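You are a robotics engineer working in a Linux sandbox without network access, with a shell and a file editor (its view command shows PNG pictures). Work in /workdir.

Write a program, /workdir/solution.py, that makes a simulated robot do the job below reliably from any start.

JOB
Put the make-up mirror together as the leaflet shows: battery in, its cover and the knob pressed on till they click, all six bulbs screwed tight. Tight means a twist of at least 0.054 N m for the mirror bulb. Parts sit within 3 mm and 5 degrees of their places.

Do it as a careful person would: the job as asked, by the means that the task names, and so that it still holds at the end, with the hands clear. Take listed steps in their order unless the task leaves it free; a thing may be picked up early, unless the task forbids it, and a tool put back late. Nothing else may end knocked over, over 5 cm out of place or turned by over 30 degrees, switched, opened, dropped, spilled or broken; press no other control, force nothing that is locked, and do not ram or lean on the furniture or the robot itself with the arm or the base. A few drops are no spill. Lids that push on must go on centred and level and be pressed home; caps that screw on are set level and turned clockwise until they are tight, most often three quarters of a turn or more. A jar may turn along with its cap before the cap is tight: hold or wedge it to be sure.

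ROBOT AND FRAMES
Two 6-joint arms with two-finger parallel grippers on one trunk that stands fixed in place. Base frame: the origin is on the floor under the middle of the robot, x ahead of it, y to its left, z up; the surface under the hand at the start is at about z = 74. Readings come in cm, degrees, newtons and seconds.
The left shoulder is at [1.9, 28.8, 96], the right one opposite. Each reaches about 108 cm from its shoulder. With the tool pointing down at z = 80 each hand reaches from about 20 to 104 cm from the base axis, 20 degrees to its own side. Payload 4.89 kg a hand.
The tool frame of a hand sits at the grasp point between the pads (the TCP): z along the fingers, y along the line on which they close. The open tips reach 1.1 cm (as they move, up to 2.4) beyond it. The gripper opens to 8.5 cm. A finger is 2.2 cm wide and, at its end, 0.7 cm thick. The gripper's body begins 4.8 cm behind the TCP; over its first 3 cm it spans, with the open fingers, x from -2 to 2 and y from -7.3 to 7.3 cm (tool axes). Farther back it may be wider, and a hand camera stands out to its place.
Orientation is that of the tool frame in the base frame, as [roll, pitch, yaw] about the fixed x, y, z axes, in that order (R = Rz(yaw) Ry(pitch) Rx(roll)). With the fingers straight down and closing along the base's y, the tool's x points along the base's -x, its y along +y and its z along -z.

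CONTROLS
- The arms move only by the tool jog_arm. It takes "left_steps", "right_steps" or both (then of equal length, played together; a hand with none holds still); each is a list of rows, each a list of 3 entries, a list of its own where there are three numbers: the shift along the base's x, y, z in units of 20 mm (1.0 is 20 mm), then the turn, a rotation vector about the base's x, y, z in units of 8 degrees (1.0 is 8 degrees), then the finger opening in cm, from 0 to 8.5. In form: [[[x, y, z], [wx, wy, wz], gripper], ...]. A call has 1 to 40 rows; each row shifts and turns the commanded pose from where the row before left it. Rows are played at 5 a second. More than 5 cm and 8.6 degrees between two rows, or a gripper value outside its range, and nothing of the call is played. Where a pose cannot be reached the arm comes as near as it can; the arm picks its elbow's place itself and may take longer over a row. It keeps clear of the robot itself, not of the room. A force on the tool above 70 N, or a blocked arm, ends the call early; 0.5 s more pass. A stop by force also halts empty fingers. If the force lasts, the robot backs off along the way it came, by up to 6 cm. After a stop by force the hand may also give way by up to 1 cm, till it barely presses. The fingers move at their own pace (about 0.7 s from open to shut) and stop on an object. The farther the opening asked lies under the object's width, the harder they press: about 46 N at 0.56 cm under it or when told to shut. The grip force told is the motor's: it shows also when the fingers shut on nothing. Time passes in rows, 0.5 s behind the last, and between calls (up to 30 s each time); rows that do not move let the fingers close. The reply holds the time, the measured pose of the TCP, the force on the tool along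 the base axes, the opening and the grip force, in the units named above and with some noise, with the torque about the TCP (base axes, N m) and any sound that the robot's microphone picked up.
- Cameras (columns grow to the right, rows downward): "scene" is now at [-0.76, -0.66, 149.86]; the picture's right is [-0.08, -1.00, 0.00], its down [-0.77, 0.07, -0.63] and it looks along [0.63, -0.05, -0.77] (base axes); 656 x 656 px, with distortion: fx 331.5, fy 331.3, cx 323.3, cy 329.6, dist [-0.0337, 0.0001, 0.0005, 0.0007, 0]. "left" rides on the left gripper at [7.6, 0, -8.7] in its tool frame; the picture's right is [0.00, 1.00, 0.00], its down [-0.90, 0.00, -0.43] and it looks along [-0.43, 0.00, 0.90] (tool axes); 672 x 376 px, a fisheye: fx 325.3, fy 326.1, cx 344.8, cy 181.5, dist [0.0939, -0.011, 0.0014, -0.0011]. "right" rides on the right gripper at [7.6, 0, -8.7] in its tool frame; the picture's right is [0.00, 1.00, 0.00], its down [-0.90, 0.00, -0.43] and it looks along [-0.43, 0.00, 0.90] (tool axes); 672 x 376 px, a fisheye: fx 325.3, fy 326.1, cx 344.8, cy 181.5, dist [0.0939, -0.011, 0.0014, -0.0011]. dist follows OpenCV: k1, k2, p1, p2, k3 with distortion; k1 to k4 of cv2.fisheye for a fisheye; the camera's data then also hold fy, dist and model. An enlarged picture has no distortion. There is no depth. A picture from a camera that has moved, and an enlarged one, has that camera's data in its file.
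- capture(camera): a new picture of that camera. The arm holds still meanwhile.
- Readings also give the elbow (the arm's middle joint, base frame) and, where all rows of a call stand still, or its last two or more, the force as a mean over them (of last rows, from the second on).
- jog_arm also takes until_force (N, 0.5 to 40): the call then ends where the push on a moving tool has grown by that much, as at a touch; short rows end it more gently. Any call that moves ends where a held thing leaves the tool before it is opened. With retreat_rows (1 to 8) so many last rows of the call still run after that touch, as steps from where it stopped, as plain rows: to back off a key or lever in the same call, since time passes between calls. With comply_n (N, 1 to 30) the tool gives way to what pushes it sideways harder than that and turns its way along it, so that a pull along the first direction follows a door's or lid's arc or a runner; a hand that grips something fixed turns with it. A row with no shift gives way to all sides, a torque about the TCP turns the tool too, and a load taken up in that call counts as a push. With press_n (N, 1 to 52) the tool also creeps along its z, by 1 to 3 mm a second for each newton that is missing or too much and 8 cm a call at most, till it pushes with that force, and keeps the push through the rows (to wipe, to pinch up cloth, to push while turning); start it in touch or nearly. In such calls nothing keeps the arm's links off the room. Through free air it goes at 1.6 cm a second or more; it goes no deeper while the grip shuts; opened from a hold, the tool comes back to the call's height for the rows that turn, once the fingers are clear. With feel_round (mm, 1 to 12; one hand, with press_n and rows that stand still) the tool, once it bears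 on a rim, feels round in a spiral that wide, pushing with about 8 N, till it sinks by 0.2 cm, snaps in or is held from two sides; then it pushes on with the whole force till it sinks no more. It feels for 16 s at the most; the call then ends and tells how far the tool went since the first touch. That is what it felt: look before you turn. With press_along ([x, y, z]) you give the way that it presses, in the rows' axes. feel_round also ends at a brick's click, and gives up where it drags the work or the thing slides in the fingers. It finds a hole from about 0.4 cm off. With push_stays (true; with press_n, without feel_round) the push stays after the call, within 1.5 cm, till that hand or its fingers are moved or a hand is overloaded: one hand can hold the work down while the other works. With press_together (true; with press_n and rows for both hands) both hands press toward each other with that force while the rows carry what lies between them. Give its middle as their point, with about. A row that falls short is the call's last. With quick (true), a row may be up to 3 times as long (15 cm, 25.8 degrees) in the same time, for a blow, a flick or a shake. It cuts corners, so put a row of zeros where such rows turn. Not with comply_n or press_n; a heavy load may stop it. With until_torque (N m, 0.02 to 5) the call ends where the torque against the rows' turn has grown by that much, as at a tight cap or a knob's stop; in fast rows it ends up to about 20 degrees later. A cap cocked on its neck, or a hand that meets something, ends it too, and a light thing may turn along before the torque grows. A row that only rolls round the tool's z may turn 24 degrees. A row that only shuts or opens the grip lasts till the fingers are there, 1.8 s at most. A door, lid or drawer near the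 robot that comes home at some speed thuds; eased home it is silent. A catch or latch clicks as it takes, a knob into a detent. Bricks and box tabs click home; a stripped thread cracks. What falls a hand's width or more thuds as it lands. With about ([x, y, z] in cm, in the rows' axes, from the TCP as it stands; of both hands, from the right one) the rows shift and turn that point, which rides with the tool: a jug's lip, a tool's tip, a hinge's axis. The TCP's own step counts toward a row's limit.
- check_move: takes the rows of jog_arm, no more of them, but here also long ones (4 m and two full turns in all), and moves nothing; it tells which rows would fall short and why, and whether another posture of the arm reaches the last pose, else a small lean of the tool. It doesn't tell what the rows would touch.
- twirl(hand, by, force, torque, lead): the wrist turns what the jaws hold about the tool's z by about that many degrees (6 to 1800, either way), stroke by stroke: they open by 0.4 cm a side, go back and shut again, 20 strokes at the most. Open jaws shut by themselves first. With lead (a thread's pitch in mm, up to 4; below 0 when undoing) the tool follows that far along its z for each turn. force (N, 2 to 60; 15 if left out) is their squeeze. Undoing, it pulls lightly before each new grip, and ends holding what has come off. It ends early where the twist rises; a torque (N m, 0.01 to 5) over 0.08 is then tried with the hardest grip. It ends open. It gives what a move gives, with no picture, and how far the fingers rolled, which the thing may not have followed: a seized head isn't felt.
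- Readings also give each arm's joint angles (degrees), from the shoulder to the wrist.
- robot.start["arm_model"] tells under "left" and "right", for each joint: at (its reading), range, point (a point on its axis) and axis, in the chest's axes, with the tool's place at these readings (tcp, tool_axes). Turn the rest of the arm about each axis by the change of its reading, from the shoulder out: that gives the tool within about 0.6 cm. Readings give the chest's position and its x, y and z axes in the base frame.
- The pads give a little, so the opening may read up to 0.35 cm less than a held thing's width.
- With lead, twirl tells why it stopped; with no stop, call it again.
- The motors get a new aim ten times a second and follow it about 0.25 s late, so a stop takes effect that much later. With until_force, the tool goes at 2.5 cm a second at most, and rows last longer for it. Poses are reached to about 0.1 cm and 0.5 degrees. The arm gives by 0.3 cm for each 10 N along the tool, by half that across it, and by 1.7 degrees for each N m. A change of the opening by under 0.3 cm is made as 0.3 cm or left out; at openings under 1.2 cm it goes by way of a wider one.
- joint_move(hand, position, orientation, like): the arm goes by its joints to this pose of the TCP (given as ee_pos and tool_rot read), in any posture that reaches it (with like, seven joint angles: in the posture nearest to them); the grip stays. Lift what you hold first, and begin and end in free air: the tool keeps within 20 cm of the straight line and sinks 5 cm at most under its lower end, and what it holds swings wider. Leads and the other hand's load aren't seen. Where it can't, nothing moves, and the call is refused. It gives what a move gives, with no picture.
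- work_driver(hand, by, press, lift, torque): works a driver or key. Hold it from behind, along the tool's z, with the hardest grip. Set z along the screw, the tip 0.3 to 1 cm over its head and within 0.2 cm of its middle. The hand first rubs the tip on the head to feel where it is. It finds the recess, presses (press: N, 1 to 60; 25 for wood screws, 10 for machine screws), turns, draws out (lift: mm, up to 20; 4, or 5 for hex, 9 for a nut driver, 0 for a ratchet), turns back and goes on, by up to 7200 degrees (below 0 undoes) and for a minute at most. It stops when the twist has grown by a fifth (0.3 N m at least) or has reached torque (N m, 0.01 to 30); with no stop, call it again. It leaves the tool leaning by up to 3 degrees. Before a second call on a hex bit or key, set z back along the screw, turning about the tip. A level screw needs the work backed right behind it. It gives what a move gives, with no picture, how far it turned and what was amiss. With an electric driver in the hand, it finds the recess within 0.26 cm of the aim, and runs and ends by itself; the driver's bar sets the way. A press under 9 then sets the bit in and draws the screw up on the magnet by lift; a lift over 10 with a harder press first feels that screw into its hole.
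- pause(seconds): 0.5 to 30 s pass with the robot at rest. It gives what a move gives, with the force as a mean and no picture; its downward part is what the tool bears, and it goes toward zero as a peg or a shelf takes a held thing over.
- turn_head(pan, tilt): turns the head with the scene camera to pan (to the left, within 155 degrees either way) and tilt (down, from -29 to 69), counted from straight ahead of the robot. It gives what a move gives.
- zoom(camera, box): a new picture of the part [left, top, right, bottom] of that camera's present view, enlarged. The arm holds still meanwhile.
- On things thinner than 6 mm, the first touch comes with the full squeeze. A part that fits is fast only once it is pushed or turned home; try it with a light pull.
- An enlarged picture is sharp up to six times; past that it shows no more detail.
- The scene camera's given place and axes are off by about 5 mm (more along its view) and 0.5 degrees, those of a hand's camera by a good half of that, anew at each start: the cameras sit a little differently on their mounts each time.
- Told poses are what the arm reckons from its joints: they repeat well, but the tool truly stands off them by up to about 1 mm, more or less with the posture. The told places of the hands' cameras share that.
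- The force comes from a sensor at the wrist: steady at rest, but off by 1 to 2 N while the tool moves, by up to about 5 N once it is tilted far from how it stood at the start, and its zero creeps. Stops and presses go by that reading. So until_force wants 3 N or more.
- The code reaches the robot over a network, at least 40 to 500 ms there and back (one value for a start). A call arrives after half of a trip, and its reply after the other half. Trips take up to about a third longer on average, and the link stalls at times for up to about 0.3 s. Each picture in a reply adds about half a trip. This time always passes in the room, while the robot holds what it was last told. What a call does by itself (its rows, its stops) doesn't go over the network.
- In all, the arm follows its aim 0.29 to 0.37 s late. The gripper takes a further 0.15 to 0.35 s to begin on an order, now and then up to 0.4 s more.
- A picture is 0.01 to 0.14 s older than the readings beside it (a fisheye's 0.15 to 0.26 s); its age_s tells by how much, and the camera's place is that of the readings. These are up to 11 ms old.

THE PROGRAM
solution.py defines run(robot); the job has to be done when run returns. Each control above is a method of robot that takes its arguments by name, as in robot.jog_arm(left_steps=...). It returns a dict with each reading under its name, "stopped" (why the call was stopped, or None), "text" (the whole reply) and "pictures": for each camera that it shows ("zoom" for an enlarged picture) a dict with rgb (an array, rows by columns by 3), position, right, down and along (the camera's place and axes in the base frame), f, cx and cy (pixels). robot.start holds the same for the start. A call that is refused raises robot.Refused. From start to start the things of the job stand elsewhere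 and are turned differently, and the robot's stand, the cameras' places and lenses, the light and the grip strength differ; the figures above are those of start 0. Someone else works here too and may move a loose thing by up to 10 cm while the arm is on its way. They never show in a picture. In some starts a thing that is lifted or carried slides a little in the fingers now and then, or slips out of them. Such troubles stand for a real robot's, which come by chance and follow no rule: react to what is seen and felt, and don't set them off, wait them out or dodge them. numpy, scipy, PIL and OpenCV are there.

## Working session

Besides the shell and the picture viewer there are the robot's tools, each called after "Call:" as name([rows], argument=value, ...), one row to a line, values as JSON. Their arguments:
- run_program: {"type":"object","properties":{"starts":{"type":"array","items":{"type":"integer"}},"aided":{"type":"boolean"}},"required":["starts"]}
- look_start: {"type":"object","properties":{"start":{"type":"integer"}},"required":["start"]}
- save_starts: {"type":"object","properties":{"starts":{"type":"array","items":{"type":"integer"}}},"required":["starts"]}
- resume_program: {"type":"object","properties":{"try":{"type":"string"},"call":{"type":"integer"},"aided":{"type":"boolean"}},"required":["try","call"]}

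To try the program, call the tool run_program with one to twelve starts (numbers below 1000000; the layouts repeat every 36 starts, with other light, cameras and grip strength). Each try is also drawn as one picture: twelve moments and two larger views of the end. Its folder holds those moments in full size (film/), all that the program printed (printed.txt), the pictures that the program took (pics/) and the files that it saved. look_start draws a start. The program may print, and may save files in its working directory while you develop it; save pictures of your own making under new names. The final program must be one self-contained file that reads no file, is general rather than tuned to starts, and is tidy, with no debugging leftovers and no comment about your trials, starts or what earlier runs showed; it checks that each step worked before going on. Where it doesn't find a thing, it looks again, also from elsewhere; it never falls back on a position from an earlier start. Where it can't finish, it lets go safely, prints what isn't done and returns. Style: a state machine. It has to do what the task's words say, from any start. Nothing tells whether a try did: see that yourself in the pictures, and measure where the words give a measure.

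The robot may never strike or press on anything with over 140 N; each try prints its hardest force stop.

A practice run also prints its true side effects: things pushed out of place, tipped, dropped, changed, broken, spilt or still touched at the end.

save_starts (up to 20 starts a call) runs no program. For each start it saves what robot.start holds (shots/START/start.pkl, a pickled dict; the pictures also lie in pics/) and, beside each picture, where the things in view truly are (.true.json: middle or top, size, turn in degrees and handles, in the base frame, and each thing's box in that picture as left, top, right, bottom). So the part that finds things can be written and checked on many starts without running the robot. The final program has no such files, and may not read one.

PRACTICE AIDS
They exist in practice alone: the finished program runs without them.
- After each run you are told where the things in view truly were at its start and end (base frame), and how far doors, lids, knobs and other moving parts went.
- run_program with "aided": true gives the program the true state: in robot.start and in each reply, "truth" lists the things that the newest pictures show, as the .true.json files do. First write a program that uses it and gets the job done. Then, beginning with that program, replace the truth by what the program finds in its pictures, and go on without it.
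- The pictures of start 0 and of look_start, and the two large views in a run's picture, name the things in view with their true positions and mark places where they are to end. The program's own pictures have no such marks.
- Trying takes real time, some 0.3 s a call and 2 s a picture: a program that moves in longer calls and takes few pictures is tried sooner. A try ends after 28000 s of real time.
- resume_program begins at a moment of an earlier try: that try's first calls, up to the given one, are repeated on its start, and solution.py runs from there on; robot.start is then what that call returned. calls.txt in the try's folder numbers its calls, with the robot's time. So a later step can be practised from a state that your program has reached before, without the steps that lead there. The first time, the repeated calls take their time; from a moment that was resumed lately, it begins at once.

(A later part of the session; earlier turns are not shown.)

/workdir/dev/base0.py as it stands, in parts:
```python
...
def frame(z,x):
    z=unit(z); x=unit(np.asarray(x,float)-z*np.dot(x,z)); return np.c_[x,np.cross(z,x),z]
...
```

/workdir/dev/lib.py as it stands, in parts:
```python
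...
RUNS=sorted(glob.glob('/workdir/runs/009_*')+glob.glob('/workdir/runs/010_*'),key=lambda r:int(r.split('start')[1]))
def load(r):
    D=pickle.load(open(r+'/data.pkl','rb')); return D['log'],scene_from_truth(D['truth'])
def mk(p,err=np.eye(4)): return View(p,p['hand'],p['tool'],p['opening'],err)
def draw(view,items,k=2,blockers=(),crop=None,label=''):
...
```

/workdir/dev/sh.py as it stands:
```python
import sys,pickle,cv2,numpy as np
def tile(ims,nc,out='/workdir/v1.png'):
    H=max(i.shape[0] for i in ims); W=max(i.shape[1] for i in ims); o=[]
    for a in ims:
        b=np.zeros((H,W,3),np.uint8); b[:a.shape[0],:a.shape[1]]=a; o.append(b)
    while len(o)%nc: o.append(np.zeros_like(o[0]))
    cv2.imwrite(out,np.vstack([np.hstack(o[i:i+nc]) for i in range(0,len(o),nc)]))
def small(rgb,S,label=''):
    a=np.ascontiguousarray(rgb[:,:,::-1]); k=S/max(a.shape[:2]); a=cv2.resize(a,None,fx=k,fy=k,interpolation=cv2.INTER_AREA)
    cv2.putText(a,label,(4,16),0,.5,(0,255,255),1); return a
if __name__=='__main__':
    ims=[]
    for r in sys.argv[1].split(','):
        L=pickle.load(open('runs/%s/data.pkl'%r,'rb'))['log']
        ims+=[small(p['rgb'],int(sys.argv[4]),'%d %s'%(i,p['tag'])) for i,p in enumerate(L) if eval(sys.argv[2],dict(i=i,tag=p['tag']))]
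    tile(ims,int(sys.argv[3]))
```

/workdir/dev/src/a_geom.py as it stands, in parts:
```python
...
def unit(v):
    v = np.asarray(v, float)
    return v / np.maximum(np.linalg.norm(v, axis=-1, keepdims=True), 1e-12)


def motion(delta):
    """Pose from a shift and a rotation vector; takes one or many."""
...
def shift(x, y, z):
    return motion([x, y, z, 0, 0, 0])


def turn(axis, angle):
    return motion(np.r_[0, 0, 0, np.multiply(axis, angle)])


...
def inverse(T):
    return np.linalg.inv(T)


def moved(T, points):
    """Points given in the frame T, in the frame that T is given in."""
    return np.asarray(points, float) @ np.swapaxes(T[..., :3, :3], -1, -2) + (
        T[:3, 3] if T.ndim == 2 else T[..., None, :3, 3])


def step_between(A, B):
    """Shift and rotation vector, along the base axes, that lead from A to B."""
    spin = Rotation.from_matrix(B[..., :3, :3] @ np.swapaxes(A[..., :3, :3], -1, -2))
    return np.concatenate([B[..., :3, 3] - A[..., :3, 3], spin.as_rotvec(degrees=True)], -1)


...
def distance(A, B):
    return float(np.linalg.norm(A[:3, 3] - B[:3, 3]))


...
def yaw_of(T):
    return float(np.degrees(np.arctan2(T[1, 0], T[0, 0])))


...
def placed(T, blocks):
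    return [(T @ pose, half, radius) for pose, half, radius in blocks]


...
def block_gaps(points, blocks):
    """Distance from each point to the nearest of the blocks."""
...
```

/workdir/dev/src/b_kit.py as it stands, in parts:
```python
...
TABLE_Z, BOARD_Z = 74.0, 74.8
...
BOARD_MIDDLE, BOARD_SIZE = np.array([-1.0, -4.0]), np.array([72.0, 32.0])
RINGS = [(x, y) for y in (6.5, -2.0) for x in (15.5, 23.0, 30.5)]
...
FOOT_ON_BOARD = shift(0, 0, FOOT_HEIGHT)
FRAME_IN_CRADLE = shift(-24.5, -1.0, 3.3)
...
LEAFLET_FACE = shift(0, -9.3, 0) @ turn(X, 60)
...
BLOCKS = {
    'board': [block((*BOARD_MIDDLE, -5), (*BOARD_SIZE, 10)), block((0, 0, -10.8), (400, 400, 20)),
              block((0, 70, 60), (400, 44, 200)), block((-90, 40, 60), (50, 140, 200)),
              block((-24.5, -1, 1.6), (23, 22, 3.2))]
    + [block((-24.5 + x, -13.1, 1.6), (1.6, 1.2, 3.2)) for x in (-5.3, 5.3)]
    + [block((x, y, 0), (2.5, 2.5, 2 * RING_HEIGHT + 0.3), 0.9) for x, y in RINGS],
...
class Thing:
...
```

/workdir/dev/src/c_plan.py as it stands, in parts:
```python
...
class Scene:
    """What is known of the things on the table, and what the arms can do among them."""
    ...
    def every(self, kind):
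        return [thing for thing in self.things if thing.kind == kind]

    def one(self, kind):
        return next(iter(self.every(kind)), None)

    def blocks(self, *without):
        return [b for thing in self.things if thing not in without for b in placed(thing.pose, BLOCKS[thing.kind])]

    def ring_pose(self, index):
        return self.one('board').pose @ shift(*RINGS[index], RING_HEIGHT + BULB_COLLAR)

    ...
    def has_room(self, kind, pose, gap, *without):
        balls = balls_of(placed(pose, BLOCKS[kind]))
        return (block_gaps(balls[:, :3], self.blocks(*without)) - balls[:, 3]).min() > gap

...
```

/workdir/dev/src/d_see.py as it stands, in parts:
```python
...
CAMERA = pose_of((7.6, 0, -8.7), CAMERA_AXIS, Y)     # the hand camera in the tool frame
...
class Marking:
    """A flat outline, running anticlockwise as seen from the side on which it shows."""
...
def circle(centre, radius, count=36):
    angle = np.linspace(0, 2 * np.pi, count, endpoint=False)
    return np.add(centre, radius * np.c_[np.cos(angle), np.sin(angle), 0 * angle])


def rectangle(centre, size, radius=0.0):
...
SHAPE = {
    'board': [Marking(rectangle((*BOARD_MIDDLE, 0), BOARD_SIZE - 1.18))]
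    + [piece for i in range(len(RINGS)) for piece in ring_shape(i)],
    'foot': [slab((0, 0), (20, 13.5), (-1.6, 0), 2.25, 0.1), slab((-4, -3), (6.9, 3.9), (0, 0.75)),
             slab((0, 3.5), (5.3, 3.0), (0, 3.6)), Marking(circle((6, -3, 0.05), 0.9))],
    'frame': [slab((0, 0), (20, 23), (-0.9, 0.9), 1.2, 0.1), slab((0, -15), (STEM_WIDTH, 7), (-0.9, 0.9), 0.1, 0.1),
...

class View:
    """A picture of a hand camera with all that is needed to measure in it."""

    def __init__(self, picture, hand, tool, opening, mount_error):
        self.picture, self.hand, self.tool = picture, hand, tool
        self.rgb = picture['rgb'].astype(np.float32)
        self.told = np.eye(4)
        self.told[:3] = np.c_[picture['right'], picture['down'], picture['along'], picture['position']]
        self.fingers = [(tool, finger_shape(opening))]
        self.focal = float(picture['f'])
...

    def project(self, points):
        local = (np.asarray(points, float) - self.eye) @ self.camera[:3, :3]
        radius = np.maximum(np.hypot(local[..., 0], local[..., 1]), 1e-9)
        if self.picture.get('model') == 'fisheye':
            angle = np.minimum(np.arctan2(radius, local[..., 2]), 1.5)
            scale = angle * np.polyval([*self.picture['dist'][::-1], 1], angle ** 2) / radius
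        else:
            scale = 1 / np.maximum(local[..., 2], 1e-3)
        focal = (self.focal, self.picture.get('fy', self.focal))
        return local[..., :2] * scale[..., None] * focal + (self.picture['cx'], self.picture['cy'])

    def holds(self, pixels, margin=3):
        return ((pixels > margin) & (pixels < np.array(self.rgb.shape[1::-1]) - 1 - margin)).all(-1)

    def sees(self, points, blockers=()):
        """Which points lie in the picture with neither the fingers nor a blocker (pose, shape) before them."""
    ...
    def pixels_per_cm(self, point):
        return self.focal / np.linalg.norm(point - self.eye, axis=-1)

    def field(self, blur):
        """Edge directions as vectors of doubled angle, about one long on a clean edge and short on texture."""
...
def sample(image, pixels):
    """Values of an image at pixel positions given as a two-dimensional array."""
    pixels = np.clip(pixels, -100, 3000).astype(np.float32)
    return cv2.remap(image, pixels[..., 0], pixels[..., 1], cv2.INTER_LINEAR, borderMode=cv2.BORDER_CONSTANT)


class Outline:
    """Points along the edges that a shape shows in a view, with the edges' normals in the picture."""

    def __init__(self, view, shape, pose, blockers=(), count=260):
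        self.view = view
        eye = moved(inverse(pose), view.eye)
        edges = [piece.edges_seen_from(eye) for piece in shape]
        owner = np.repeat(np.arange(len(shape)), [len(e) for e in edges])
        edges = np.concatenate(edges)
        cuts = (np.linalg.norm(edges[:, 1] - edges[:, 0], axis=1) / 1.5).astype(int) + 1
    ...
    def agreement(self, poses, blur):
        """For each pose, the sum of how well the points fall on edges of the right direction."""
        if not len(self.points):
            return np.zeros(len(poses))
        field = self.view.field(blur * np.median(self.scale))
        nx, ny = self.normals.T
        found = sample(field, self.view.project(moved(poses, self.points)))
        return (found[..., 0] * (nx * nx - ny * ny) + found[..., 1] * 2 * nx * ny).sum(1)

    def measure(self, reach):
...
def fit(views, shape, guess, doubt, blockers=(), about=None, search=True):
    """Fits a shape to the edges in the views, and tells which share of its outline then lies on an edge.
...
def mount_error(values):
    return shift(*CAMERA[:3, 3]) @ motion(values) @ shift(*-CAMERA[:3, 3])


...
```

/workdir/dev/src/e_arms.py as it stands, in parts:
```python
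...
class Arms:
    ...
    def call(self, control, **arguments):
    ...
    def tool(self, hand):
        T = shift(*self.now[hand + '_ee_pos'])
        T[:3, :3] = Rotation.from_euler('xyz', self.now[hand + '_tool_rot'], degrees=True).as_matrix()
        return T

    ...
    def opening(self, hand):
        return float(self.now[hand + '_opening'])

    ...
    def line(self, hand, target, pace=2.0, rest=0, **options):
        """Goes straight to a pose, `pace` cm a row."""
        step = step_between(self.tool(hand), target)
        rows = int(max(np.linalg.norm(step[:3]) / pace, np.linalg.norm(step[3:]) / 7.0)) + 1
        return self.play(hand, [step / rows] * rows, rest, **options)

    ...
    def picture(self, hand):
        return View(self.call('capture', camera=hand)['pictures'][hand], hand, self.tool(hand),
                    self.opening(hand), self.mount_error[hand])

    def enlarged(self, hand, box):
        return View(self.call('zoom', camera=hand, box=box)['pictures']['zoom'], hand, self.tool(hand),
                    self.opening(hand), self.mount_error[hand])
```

View /workdir/v1.png

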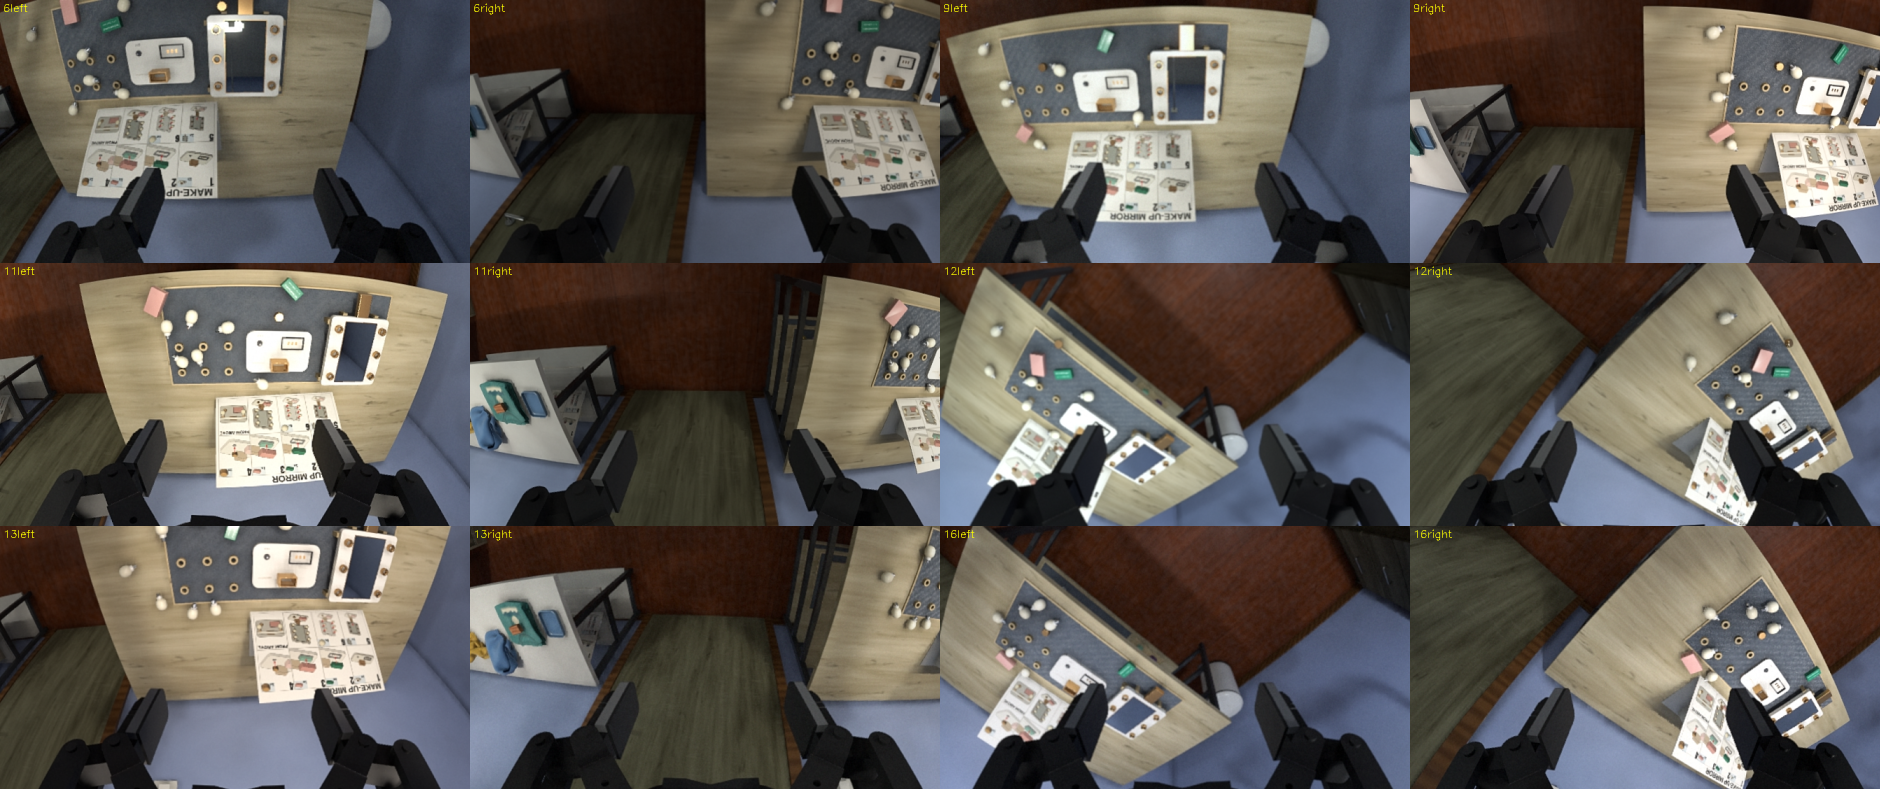

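```bash
cd /workdir; cat > dev/src/da_find.py <<'E'


# ---------------------------------------------------------------- finding things

COUNT = {'cover': 1, 'battery': 1, 'bulb': 6, 'knob': 1}
RESTING_HEIGHT = {'battery': 1.0, 'cover': 1.25, 'knob': 0.85, 'bulb': 1.7}
GOOD_FIT = 0.45
KIT_OUTLINE = [Marking(rectangle((*BOARD_MIDDLE, 0), BOARD_SIZE - 1.0)),
               Marking(moved(FOOT_ON_BOARD, rectangle((0, 0, 0), (20, 13.5), 2.25))),
               Marking(moved(FRAME_IN_CRADLE, rectangle((0, 0, 0.9), (20, 23), 1.2))),
               Marking(moved(FRAME_IN_CRADLE, rectangle((0, 0, 0.9), (11.2, 20.4))))]


def along_edges(view, pixels, normals, blur):
    """How well the picture's edges at these pixels run across the given normals, from -1 to 1."""
    found, (nx, ny) = sample(view.field(blur), pixels), np.moveaxis(normals, -1, 0)
    return found[..., 0] * (nx * nx - ny * ny) + found[..., 1] * 2 * nx * ny


def find_level(views, shape, poses, tries=5):
    """The best fit of a flat shape near any of many poses, and its quality."""
    ends = np.vstack([piece.ends for piece in shape])
    cuts = (np.linalg.norm(ends[:, 1] - ends[:, 0], axis=1) / 6.5).astype(int)
    points = np.array([a + (b - a) * (k + 0.5) / n for (a, b), n in zip(ends, cuts) for k in range(n)])
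    tangents = np.repeat(unit(ends[:, 1] - ends[:, 0]), cuts, 0)
    scores = []
    for part in np.array_split(poses, len(poses) // 2000 + 1):
        total, seen = 0, 0
        for view in views:
            pixels = view.project(moved(part, points))
            normals = unit(view.project(moved(part, points + 0.1 * tangents)) - pixels)[..., ::-1] * (1, -1)
            total = total + along_edges(view, pixels, normals, 6).sum(1)
            seen = seen + view.holds(pixels).sum(1)
        scores.append(total / (seen + 0.4 * len(points)))
    scores, fits = np.concatenate(scores), []
    for _ in range(tries):
        guess = poses[scores.argmax()]
        fits.append(fit(views, shape, guess, (2, 2, 0, 0, 0, 3)))
        scores[np.abs(step_between(guess, poses)).max(1) < 8] = -1
    return max(fits, key=lambda found: found[1])


def find_board(views):
    spots = motion([(x, y, BOARD_Z, 0, 0, 0) for x in np.arange(30, 105, 2.5) for y in np.arange(-70, 80, 2.5)])
    return find_level(views, KIT_OUTLINE, np.concatenate([spots @ turn(Z, yaw) for yaw in range(-180, 1, 5)]))


def find_leaflet(views, board):
    card = [Marking(moved(LEAFLET_FACE, rectangle((0, 14.85, 0), (42.3, 29.7))))]
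    spots = motion([(x, y, TABLE_Z - BOARD_Z, 0, 0, yaw)
                    for x in range(-24, 20, 2) for y in np.arange(21, 32, 1.5) for yaw in range(-9, 10, 3)])
    return find_level(views, card, board @ spots, 3)


def ground_under(spots):
    """Height of board or table under points given in the board's frame."""
    return np.where((np.abs(spots[..., :2] - BOARD_MIDDLE) < BOARD_SIZE / 2).all(-1), 0, TABLE_Z - BOARD_Z)


def likeness(view, kind, points):
    """How much the picture looks like a part of this kind at each point: by its tint, or by being round."""
    centres = view.project(points)[:, None]
    if kind in ('battery', 'cover'):
        red, green, blue = np.moveaxis(np.log(cv2.GaussianBlur(view.rgb, (0, 0), 1.5) + 6), 2, 0)
        tint = sample(red - 1.55 * green + 0.55 * blue, centres)[:, 0]
        tint -= np.median(tint[view.holds(centres[:, 0])]) if view.holds(centres).any() else 0
        return np.clip(tint / (0.2 if kind == 'cover' else -0.4), 0, 1) * (np.abs(tint) < (0.45 if kind == 'cover' else 9))
    sight = unit(points - view.eye)
    across = unit(np.cross(sight, X))
    rim = circle((0, 0, 0), 1.8 if kind == 'bulb' else 1.4, 20)[:, :2] @ np.stack([across, np.cross(sight, across)], 1)
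    pixels = view.project(points[:, None] + rim)
    return along_edges(view, pixels, unit(pixels - centres), 2.0).mean(1)


def resting_guesses(kind, spot):
    """Ways in which a part may lie with its middle at a spot."""
    if kind == 'bulb':
        return [spot @ turn(Z, yaw) @ turn(X, tilt) for yaw in range(0, 360, 15) for tilt in (72, 90)] + [spot]
    return [spot @ turn(Z, yaw) for yaw in range(0, 1 if kind == 'knob' else 180, 12)]


def recognise(views, kind, spot, blockers):
    """The pose of a part of this kind near the spot that fits the views best, and how well."""
    nudges = motion([(x, y, z, 0, 0, 0) for x in (-0.8, -0.4, 0, 0.4, 0.8) for y in (-0.8, -0.4, 0, 0.4, 0.8)
                     for z in (-0.4, 0, 0.5)])
    ranked = []
    for guess in resting_guesses(kind, spot):
        lines = [Outline(view, SHAPE[kind], guess, (), 60) for view in views]
        score = sum(line.agreement(nudges @ guess, 0.2) for line in lines)
        ranked.append((score.max() / (sum(len(line.points) for line in lines) + 10), nudges[score.argmax()] @ guess))
    ranked.sort(key=lambda found: -found[0])
    doubt = {'bulb': (0.3, 0.3, 0.4, 10, 10, 10), 'knob': (0.3, 0.3, 0.3, 8, 8, 0)}.get(kind, (0.4, 0.4, 0.3, 4, 4, 6))
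    return max((fit(views, SHAPE[kind], guess, doubt, blockers) for _, guess in ranked[:2]), key=lambda found: found[1])


def find_parts(views, scene, kind, wanted):
    """Adds up to so many loose parts of a kind to the scene, the likeliest spots first."""
    board = scene.one('board').pose
    xs, ys = np.arange(-45, 60, 0.5), np.arange(-27, 40, 0.5)
    spots = np.stack([*np.meshgrid(xs, ys), np.zeros((len(ys), len(xs)))], -1).reshape(-1, 3)
    spots[:, 2] = ground_under(spots) + RESTING_HEIGHT[kind]
    points = moved(board, spots)
    total, seen = np.zeros(len(spots)), np.zeros(len(spots))
    for view in views:
        clear = view.sees(points, scene.blockers()) & (view.pixels_per_cm(points) > 4)
        total += likeness(view, kind, points) * clear
        seen += clear
    score = (total / (seen + 0.5)).reshape(len(ys), len(xs))
    score = cv2.GaussianBlur(score, (0, 0), 2.5 if kind in ('battery', 'cover') else 0.5).ravel()
    score[block_gaps(points, scene.blocks(scene.one('board'))) < 0.5] = 0
    if kind == 'knob':
        score[np.linalg.norm(spots[:, None, :2] - RINGS, axis=2).min(1) < 1.8] = 0
    for _ in range(wanted + 3):
        best = score.argmax()
        if not wanted or score[best] < 0.15:
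            return
        near = [view for view in views if view.sees(points[best][None], scene.blockers())[0]]
        near = sorted(near, key=lambda view: -view.pixels_per_cm(points[best]))[:3]
        pose, quality = recognise(near, kind, board @ shift(*spots[best]), scene.blockers())
        LOG.append((kind, float(score[best]), quality, pose))
        score[np.linalg.norm(points - points[best], axis=1) < 2.2] = 0
        if quality > GOOD_FIT and scene.has_room(kind, pose, -0.8, scene.one('board')):
            scene.things.append(Thing(kind, pose))
            score[block_gaps(points, placed(pose, BLOCKS[kind])) < 0.5] = 0
            wanted -= 1
LOG=[]
E
python - <<'E'
p='/workdir/dev/src/c_plan.py'; s=open(p).read()
s=s.replace("""    def ring_pose(self, index):""","""    def blockers(self, *without):
        return [(thing.pose, SHAPE[thing.kind]) for thing in self.things if thing not in without]

    def ring_pose(self, index):""")
open(p,'w').write(s)
E
cat > dev/t_f2.py <<'E'
exec(open('/workdir/dev/lib.py').read())
C=pickle.load(open('/workdir/dev/cal.pkl','rb')); ims=[]
for r in RUNS:
    L,sc=load(r); V=[mk(p) for p in L if p['tag']=='park']; t0=time.time()
    B,q=find_board(V); t1=time.time()
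    W=[mk(p,C[r,p['hand']][0]) for p in L if p['tag'] in('kit','surveyL','surveyR')]; PV=[mk(p,C[r,p['hand']][0]) for p in L if p['tag']=='park']
    Lf,ql=find_leaflet(V,sc.one('board').pose)
    print(r[-7:],'board',step_between(sc.one('board').pose,B)[[0,1,5]],'%.2f %.1fs'%(q,t1-t0),'leaf',step_between(sc.one('leaflet').pose,Lf)[[0,1,5]],'%.2f'%ql)
    s=Scene(); s.things=sc.things[:4]; t0=time.time(); LOG.clear()
    for k,n in COUNT.items(): find_parts(W,s,k,n)
    o=''
    for k,score,q,T in LOG:
        mid=lambda t:t.pose@shift(0,0,-.9*(k=='bulb'))
        ts=sorted(sc.every(k),key=lambda t:distance(mid(t),T)); d=step_between(mid(ts[0]),T@shift(0,0,-.85*(k=='bulb')))[:3] if ts else np.full(3,9.)
        o+='%s(%.2f q%.2f e%.1f/%.1f) '%(k[:2],score,q,np.linalg.norm(d[:2]),d[2])
    print('   ',len(s.things)-4,o,'%.1fs'%(time.time()-t0))
E
python dev/t_f2.py
```

```text
_start0 board [-0.12  0.12  0.02] 0.74 2.0s leaf [-0.08  0.2  -0.41] 0.72
    9 co(0.84 q0.86 e0.1/0.1) ba(0.63 q0.88 e0.1/0.0) bu(0.58 q0.68 e1.1/-0.7) bu(0.55 q0.72 e1.2/-0.7) bu(0.48 q0.60 e0.2/0.2) bu(0.43 q0.53 e0.2/0.4) bu(0.41 q0.59 e1.7/-0.3) bu(0.38 q0.36 e7.9/-0.4) bu(0.38 q0.35 e7.0/-0.9) bu(0.37 q0.60 e0.0/0.2) kn(0.44 q0.65 e0.2/0.3)  5.5s
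_start1 board [ 0.45 -0.26 -0.38] 0.67 2.1s leaf [ 1.33 -0.5   4.02] 0.55
    9 co(0.83 q0.81 e0.0/0.2) ba(0.61 q0.88 e0.1/-0.1) bu(0.57 q0.67 e0.9/-0.8) bu(0.54 q0.64 e1.1/-0.8) bu(0.44 q0.56 e0.7/-0.5) bu(0.43 q0.62 e0.0/0.1) bu(0.42 q0.52 e0.1/0.3) bu(0.41 q0.55 e0.1/-0.0) kn(0.66 q0.82 e0.1/0.1)  4.8s
_start2 board [-0.07  0.07  0.24] 0.73 2.1s leaf [-0.3   0.22  0.04] 0.78
    8 co(0.86 q0.88 e0.1/0.4) ba(0.78 q0.85 e0.0/0.1) bu(0.58 q0.71 e1.0/-0.7) bu(0.57 q0.73 e1.1/-0.5) bu(0.48 q0.38 e4.9/-0.5) bu(0.48 q0.65 e1.0/-0.8) bu(0.47 q0.62 e0.9/-0.8) bu(0.46 q0.35 e8.2/-0.7) bu(0.45 q0.44 e21.0/-1.1) bu(0.45 q0.68 e0.9/-0.6) bu(0.44 q0.36 e8.3/-1.1) kn(0.66 q0.84 e0.1/0.2)  5.8s
_start3 board [-0.39  0.56  0.21] 0.70 2.1s leaf [-0.55  0.73 -0.02] 0.68
    7 co(0.79 q0.68 e0.2/-0.2) ba(0.74 q0.87 e0.1/0.0) bu(0.58 q0.71 e1.2/-0.6) bu(0.56 q0.71 e1.2/-0.6) bu(0.55 q0.70 e1.1/-0.6) bu(0.44 q0.31 e5.7/-0.3) bu(0.41 q0.36 e12.1/-1.3) bu(0.41 q0.36 e7.6/-1.6) bu(0.40 q0.31 e9.8/-0.9) bu(0.40 q0.33 e21.1/-1.6) bu(0.40 q0.54 e1.1/-0.9) kn(0.62 q0.81 e0.1/0.2)  5.7s
_start4 board [-0.15 -0.16 -0.04] 0.72 2.0s leaf [ 0.03  0.33 -0.06] 0.75
    9 co(0.86 q0.87 e0.1/-0.0) ba(0.65 q0.89 e0.0/-0.1) bu(0.58 q0.72 e1.0/-0.8) bu(0.57 q0.71 e1.0/-0.9) bu(0.52 q0.61 e0.2/-0.1) bu(0.47 q0.60 e1.0/-0.8) bu(0.42 q0.33 e6.0/-0.2) bu(0.41 q0.58 e0.1/0.0) bu(0.41 q0.39 e6.9/0.3) bu(0.36 q0.56 e0.1/0.1) kn(0.48 q0.69 e0.1/0.1)  5.5s
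_start5 board [-0.22 -0.43 -0.56] 0.57 2.1s leaf [-0.2  -0.11 -0.21] 0.69
    6 co(0.72 q0.28 e26.1/-0.2) co(0.70 q0.35 e24.0/-0.3) co(0.68 q0.35 e24.7/-1.2) co(0.67 q0.29 e25.6/-0.7) ba(0.80 q0.78 e0.1/0.1) bu(0.58 q0.73 e1.1/-0.6) bu(0.47 q0.60 e1.0/-0.5) bu(0.47 q0.60 e1.5/-0.3) bu(0.42 q0.36 e7.8/-0.2) bu(0.40 q0.48 e1.5/0.0) bu(0.40 q0.27 e5.5/-0.5) bu(0.39 q0.32 e25.0/-1.7) bu(0.39 q0.32 e13.1/-0.6) bu(0.38 q0.35 e12.3/-1.8) kn(0.61 q0.81 e0.1/0.1)  6.1s
_start6 board [-0.01 -0.41 -0.94] 0.64 1.9s leaf [-0.1  -0.   -2.73] 0.45
    9 co(0.86 q0.79 e0.0/0.1) ba(0.78 q0.85 e0.1/0.1) bu(0.58 q0.71 e0.9/-0.6) bu(0.53 q0.67 e0.9/-0.6) bu(0.51 q0.69 e0.1/0.1) bu(0.45 q0.61 e1.6/-0.3) bu(0.45 q0.68 e1.0/-0.2) bu(0.45 q0.34 e7.1/-1.2) bu(0.44 q0.36 e7.0/-0.5) bu(0.43 q0.27 e9.1/-1.2) bu(0.36 q0.49 e0.0/0.4) kn(0.56 q0.68 e0.3/0.4)  5.5s
_start9 board [-0.42 -0.1  -0.16] 0.75 2.0s leaf [-0.44 -0.37  0.09] 0.62
    6 co(0.85 q0.36 e40.9/-0.2) co(0.85 q0.35 e41.2/-0.7) co(0.85 q0.36 e41.2/-0.7) co(0.84 q0.30 e40.8/-0.1) ba(0.77 q0.85 e0.1/0.1) bu(0.58 q0.74 e1.2/-0.3) bu(0.49 q0.54 e1.4/-0.9) bu(0.48 q0.60 e0.1/-0.3) bu(0.47 q0.38 e6.2/-0.8) bu(0.46 q0.37 e8.3/0.5) bu(0.44 q0.62 e0.1/0.0) bu(0.44 q0.37 e10.5/-1.8) bu(0.43 q0.37 e6.8/-1.5) bu(0.42 q0.36 e5.5/-1.5) kn(0.66 q0.84 e0.1/0.1)  5.7s
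start11 board [-0.32 -0.82 -0.17] 0.68 1.9s leaf [-0.37 -0.29 -0.31] 0.68
    8 co(0.87 q0.69 e0.1/-0.1) ba(0.78 q0.86 e0.1/-0.1) bu(0.60 q0.71 e1.1/-0.7) bu(0.58 q0.72 e0.1/0.1) bu(0.58 q0.73 e1.0/-0.6) bu(0.54 q0.69 e0.1/0.1) bu(0.54 q0.72 e1.2/-0.6) bu(0.46 q0.34 e4.0/-1.3) bu(0.44 q0.32 e10.6/-1.5) bu(0.43 q0.33 e4.1/-1.3) bu(0.43 q0.39 e6.1/-1.8) kn(0.65 q0.84 e0.2/0.2)  5.4s
start12 board [-0.28 -0.28  0.03] 0.71 1.9s leaf [-0.27  0.   -0.86] 0.69
    7 co(0.85 q0.88 e0.1/0.1) ba(0.79 q0.86 e0.0/0.1) bu(0.56 q0.69 e0.8/-0.8) bu(0.49 q0.68 e0.9/-0.7) bu(0.43 q0.39 e7.4/-1.7) bu(0.43 q0.54 e0.2/0.0) bu(0.42 q0.57 e0.1/0.2) bu(0.41 q0.37 e7.7/-3.2) bu(0.39 q0.32 e10.9/-1.8) bu(0.36 q0.54 e0.6/-0.4) bu(0.33 q0.35 e3.9/-0.0) kn(0.46 q0.61 e0.1/0.0)  5.2s
start13 board [-0.01 -0.29  0.02] 0.70 1.9s leaf [-0.01  0.11  0.18] 0.74
    8 co(0.85 q0.79 e0.0/-0.0) ba(0.79 q0.86 e0.1/0.1) bu(0.58 q0.67 e1.0/-0.8) bu(0.51 q0.62 e1.0/-0.4) bu(0.50 q0.55 e0.3/0.0) bu(0.46 q0.39 e8.7/-0.5) bu(0.45 q0.59 e0.4/-0.5) bu(0.45 q0.59 e0.1/0.1) bu(0.45 q0.29 e15.6/-0.6) bu(0.44 q0.35 e7.9/-0.7) bu(0.44 q0.38 e14.6/-0.6) kn(0.39 q0.63 e0.2/-0.1)  5.3s
start16 board [-0.02 -0.62 -0.33] 0.54 1.8s leaf [-0.67  0.34  0.38] 0.58
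    8 co(0.83 q0.62 e0.1/-0.2) ba(0.73 q0.86 e0.1/-0.1) bu(0.58 q0.70 e0.9/-0.6) bu(0.55 q0.64 e1.0/-0.9) bu(0.50 q0.60 e0.1/-0.0) bu(0.47 q0.59 e0.6/-0.4) bu(0.47 q0.59 e0.1/-0.1) bu(0.42 q0.42 e4.8/-1.6) bu(0.41 q0.32 e7.4/-0.6) bu(0.40 q0.35 e4.0/-2.0) bu(0.39 q0.33 e5.6/-0.9) kn(0.65 q0.78 e0.1/0.2)  5.5s
```

```bash
cd /workdir; cat > dev/t_f3.py <<'E'
exec(open('/workdir/dev/lib.py').read())
C=pickle.load(open('/workdir/dev/cal.pkl','rb')); ims=[]
for r in [RUNS[int(i)] for i in sys.argv[1].split(',')]:
    L,sc=load(r)
    W=[mk(p,C[r,p['hand']][0]) for p in L if p['tag'] in('kit','surveyL','surveyR')]
    s=Scene(); s.things=sc.things[:4]; LOG.clear()
    for k,n in COUNT.items(): find_parts(W,s,k,n)
    for v in W[1:3]: ims.append(draw(v,[(SHAPE[k],T) for k,_,q,T in LOG],3)[:,:1400] if v is W[1] else draw(v,[(SHAPE[k],T) for k,_,q,T in LOG],3)[:,500:1900])
tile(ims,2)
E
python dev/t_f3.py 3
```

```text
(no output)
```

View /workdir/v1.png

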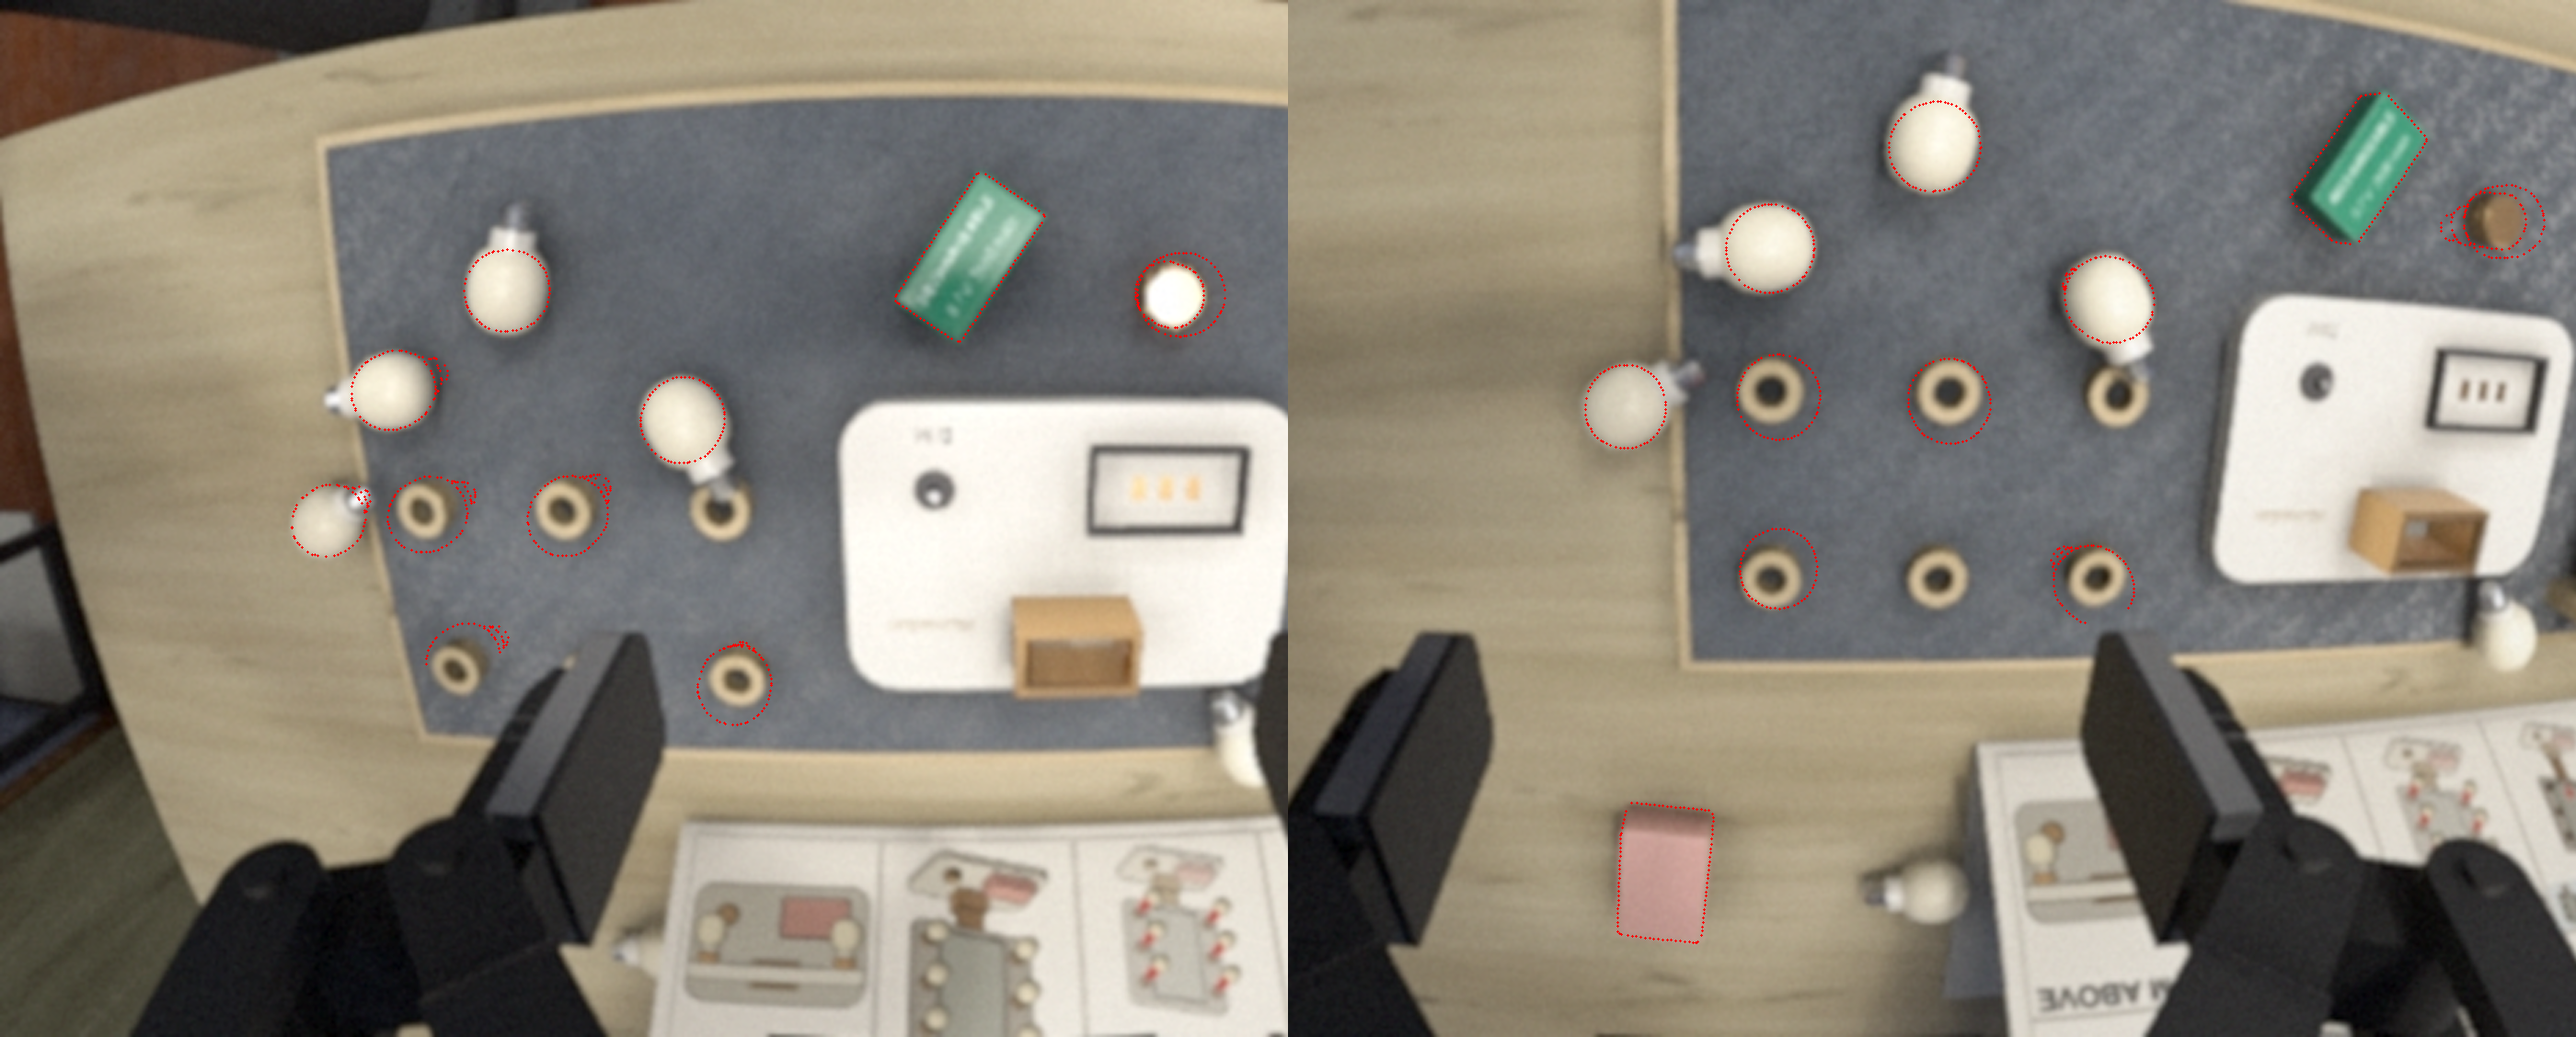

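```bash
cd /workdir; python - <<'E'
p='dev/src/da_find.py'; s=open(p).read()
a=s.index("def likeness(")
s=s[:a]+'''def likeness(view, kind, points):
    """How much the picture looks like a part of this kind at each point: by its tint, or by being round."""
    centres = view.project(points)[:, None]
    colours = np.log(cv2.GaussianBlur(view.rgb, (0, 0), 1.0) + 6)
    if kind in ('battery', 'cover'):
        red, green, blue = sample(colours, centres)[:, 0].T
        pink = red - 1.55 * green + 0.55 * blue
        pink -= np.median(pink)
        if kind == 'battery':
            return np.clip(pink / -0.35, 0, 1)
        return np.clip(pink / 0.15, 0, 1) * (green > np.median(green) - 0.4) * (pink < 0.5)
    sight = unit(points - view.eye)
    across = unit(np.cross(sight, X))
    spokes = circle((0, 0, 0), 1, 20)[:, :2] @ np.stack([across, np.cross(sight, across)], 1)
    radius = 1.8 if kind == 'bulb' else 1.4
    rim = view.project(points[:, None] + radius * spokes)
    inside = np.concatenate([centres, view.project(points[:, None] + 0.5 * radius * spokes[:, ::3])], 1)
    patchy = np.ptp(sample(colours, inside)[..., 1], axis=1)
    return along_edges(view, rim, unit(rim - centres), 2.0).mean(1) * np.clip(1.4 - 0.8 * patchy, 0.4, 1)


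def likely_spots(view, scene, kind):
    """Points where the view may show a part of this kind that is not known yet, the likeliest first."""
    board = scene.one('board')
    xs, ys = np.arange(-55, 60, 0.4), np.arange(-24.5, 42, 0.4)
    spots = np.stack([*np.meshgrid(xs, ys), np.zeros((len(ys), len(xs)))], -1).reshape(-1, 3)
    spots[:, 2] = ground_under(spots) + RESTING_HEIGHT[kind]
    points = moved(board.pose, spots)
    clear = (view.eye[2] - points[:, 2] > 0.66 * np.linalg.norm(view.eye - points, axis=1)) & (
        block_gaps(points, scene.blocks(board)) > 0.4)
    clear[clear] = view.sees(points[clear], scene.blockers(board))
    if kind == 'knob':
        clear &= np.linalg.norm(spots[:, None, :2] - RINGS, axis=2).min(1) > 1.8
    score = np.zeros(len(spots))
    if clear.any():
        score[clear] = np.concatenate([likeness(view, kind, part) for part in np.array_split(points[clear], 2)])
    score = cv2.GaussianBlur(score.reshape(len(ys), -1), (0, 0), 3 if kind in ('battery', 'cover') else 0.5).ravel()
    while score.max() > 0.33:
        best = points[score.argmax()]
        score[np.linalg.norm(points - best, axis=1) < 2.6] = 0
        if block_gaps(best, scene.blocks(board)) > 0.4:
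            yield best


def recognise(view, scene, kind, point):
    """The part of this kind that the view shows near the point, or None."""
    blockers = scene.blockers()
    if kind == 'bulb':
        for index in range(len(RINGS)):
            standing = scene.ring_pose(index)
            if np.linalg.norm(np.cross(standing[:3, 3] - point, unit(point - view.eye))) < 1.0:
                pose, quality = fit([view], SHAPE[kind], standing, (0.15, 0.15, 0.05, 1, 1, 0), blockers)
                if quality > 0.55 and distance(pose, standing) < 0.45:
                    return Thing(kind, standing, ('ring', index))
        ways = [turn(Z, yaw) @ turn(X, tilt) for yaw in range(0, 360, 15) for tilt in (70, 90)]
    else:
        ways = [turn(Z, yaw) for yaw in range(0, 1 if kind == 'knob' else 180, 12)]
    nudges = motion([(x, y, 0, 0, 0, 0) for x, y in product(np.arange(-0.9, 1, 0.225), repeat=2)])
    ranked = []
    for way in ways:
        guess = shift(*point) @ way
        line = Outline(view, SHAPE[kind], guess, (), 80)
        score = line.agreement(nudges @ guess, 0.15) / (len(line.points) + 10)
        ranked.append((score.max(), nudges[score.argmax()] @ guess))
    ranked.sort(key=lambda found: -found[0])
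    pose, quality = max((fit_resting(view, scene, kind, guess, blockers) for _, guess in ranked[:3]),
                        key=lambda found: found[1])
    note('recognise', kind, round(quality, 2), pose, view=view, items=[(kind, pose)])  # DEV
    good = quality > GOOD_FIT and scene.has_room(kind, pose, -0.9, scene.one('board'))
    return Thing(kind, pose) if good else None


def fit_resting(view, scene, kind, guess, blockers):
    """Fits a loose part; one that seems to lie level on board or table is taken to do so exactly."""
    tilt, spin = {'bulb': (8, 8), 'knob': (10, 0)}.get(kind, (5, 5))
    pose, quality = fit([view], SHAPE[kind], guess, (0.3, 0.3, 0.3, tilt, tilt, spin), blockers)
    if kind == 'bulb':
        return pose, quality
    height = BOARD_Z + ground_under(moved(inverse(scene.one('board').pose), pose[:3, 3])) + RESTING_HEIGHT[kind]
    sight = pose[:3, 3] - view.eye
    level = shift(*(view.eye + sight * (height - view.eye[2]) / sight[2])) @ turn(Z, yaw_of(pose))
    level, level_quality = fit([view], SHAPE[kind], level, (0.15, 0.15, 0, 0, 0, spin / 2), blockers)
    return (level, level_quality) if level_quality > quality - 0.04 else (pose, quality)
'''
s=s.replace('''def along_edges(view, pixels, normals, blur):
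    """How well the picture's edges at these pixels run across the given normals, from -1 to 1."""
    found, (nx, ny) = sample(view.field(blur), pixels), np.moveaxis(normals, -1, 0)
    return found[..., 0] * (nx * nx - ny * ny) + found[..., 1] * 2 * nx * ny


''','')
open(p,'w').write(s)

p='dev/src/d_see.py'; s=open(p).read()
s=s.replace('''class Outline:
''','''def along_edges(view, pixels, normals, blur):
    """How well the picture's edges at these pixels run across the given normals, from -1 to 1."""
    found, (nx, ny) = sample(view.field(blur), pixels), np.moveaxis(normals, -1, 0)
    return found[..., 0] * (nx * nx - ny * ny) + found[..., 1] * 2 * nx * ny


class Outline:
''')
s=s.replace('''        field = self.view.field(blur * np.median(self.scale))
        nx, ny = self.normals.T
        found = sample(field, self.view.project(moved(poses, self.points)))
        return (found[..., 0] * (nx * nx - ny * ny) + found[..., 1] * 2 * nx * ny).sum(1)
''','''        pixels = self.view.project(moved(poses, self.points))
        return along_edges(self.view, pixels, self.normals, blur * np.median(self.scale)).sum(1)
''')
a=s.index("    def project(self, points):"); b=s.index("    def holds(")
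s=s[:a]+'''    def project(self, points):
        return through_lens(self.picture, (np.asarray(points, float) - self.eye) @ self.camera[:3, :3])

'''+s[b:]
s=s.replace('''class View:
''','''def through_lens(picture, local):
    """Pixels of points given in the camera's own frame."""
    radius = np.maximum(np.hypot(local[..., 0], local[..., 1]), 1e-9)
    if picture.get('model') == 'fisheye':
        angle = np.minimum(np.arctan2(radius, local[..., 2]), 1.5)
        scale = angle * np.polyval([*picture['dist'][::-1], 1], angle ** 2) / radius
    else:
        scale = 1 / np.maximum(local[..., 2], 1e-3)
    focal = (picture['f'], picture.get('fy', picture['f']))
    return local[..., :2] * scale[..., None] * focal + (picture['cx'], picture['cy'])


class View:
''')
open(p,'w').write(s)

p='dev/src/e_arms.py'; s=open(p).read()
a=s.index("    def enlarged(")
s=s[:a]+'''    def enlarged(self, hand, point, radius):
        """An enlarged picture of what lies within `radius` of a point."""
        lens = self.robot.start['pictures'][hand]
        local = moved(inverse(self.tool(hand) @ self.mount_error[hand] @ CAMERA), point)
        size = np.array(lens['rgb'].shape[1::-1])
        half = np.clip(lens['f'] * radius / np.linalg.norm(local), 50, size[1] / 2)
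        middle = np.clip(through_lens(lens, local), half, size - half)
        box = np.r_[middle - half, middle + half].astype(int).tolist()
        return View(self.call('zoom', camera=hand, box=box)['pictures']['zoom'], hand, self.tool(hand),
                    self.opening(hand), self.mount_error[hand])
'''
open(p,'w').write(s)
E
python - <<'E'
import pickle
d=pickle.load(open('/workdir/shots/13/start.pkl','rb')); print(d.keys()); print({k:(v if k!='rgb' else v.shape) for k,v in d['pictures']['left'].items()})
E
grep -h "heard\|twirl" runs/00[3-7]*/printed.txt | cut -c1-420 | head -20; cat runs/007_start12/calls.txt | tail -30 | cut -c1-200
```

```text
dict_keys(['stopped', 'text', 'clock', 'left_ee_pos', 'left_tool_rot', 'left_ft_force', 'left_wrist_torque', 'left_opening', 'left_gripper_force', 'left_joint angles', 'left_elbow', 'right_ee_pos', 'right_tool_rot', 'right_ft_force', 'right_wrist_torque', 'right_opening', 'right_gripper_force', 'right_joint angles', 'right_elbow', 'chest position', 'chest axes', 'head pan, tilt', 'pictures', 'arm_model'])
{'position': array([ 40.12,  63.93, 113.13]), 'right': array([-5.e-03,  1.e+00,  8.e-04]), 'down': array([0.9022, 0.0042, 0.4313]), 'along': array([ 0.4313,  0.0029, -0.9022]), 'f': 325.3, 'cx': 344.8, 'cy': 181.5, 'fy': 326.1, 'dist': array([ 0.0939, -0.011 ,  0.0014, -0.0011]), 'model': 'fisheye', 'age_s': 0.206, 'rgb': (376, 672, 3)}
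     >> ["left joints allow a turn about the tool's z of: [110.0, -230.0]", 'heard: snap']
     >> ["left joints allow a turn about the tool's z of: [110.0, -230.0]", 'heard: pop']
twirl | 56.1 [88.82, 24.03, 84.37] [179.9, 0.2, -178.3] F [-0.6, -0.5, 0.3] T [0.08, -0.07, -0.02] op 4.89 0.1 q [3.2, 57.4, 0.0, 47.9, 105.4, 90.1, 4.9] None []
twirl | 75.0 [88.83, 24.07, 84.23] [-179.9, 0.4, -178.6] F [0.0, -0.1, -0.2] T [0.02, 0.01, -0.01] op 4.89 0.2 q [3.1, 57.3, 0.0, 48.4, 106.1, 89.9, 4.5] None []
twirl | 94.2 [88.87, 24.11, 84.11] [-179.6, 0.8, -178.3] F [0.4, -0.3, 0.0] T [0.06, 0.06, -0.01] op 4.89 0.1 q [3.0, 57.1, 0.0, 49.0, 107.0, 89.6, 4.7] None []
twirl | 113.0 [88.85, 24.22, 84.01] [-179.1, 1.3, -178.5] F [-0.4, -0.2, 0.3] T [0.04, -0.06, -0.01] op 4.89 0.2 q [2.8, 56.7, 0.0, 50.1, 108.2, 89.2, 4.3] None []
twirl | 139.2 [88.88, 24.21, 83.96] [-178.4, 1.6, -172.3] F [-0.4, -0.4, -0.3] T [0.07, -0.06, -0.01] op 4.92 0.1 q [2.7, 56.4, 0.0, 51.0, 109.3, 88.8, 10.4] the twist at the wrist rose to the torque asked for []
twirl | 152.0 [88.89, 24.2, 83.99] [-178.4, 1.8, -173.8] F [0.1, -0.4, -0.1] T [0.07, 0.02, -0.02] op 4.92 0.1 q [2.6, 56.3, 0.0, 51.1, 109.4, 88.7, 8.9] the twist at the wrist rose to the torque asked for []
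3 5.8 s zoom
4 7.8 s jog_arm
5 7.8 s zoom
6 9.9 s jog_arm
7 11.2 s jog_arm
8 12.7 s jog_arm
9 12.8 s zoom
10 16.5 s jog_arm
11 17.8 s jog_arm
12 17.8 s zoom
13 20.6 s jog_arm
14 21.8 s jog_arm
15 21.9 s zoom
16 23.6 s jog_arm
17 25.3 s jog_arm
18 27.0 s jog_arm
19 28.1 s jog_arm
20 28.1 s zoom
21 56.1 s twirl
22 56.1 s zoom
23 75.0 s twirl
24 75.1 s zoom
25 94.2 s twirl
26 94.3 s zoom
27 113.0 s twirl
28 113.0 s zoom
29 139.2 s twirl
30 139.3 s zoom
31 152.0 s twirl
32 152.1 s zoom
```

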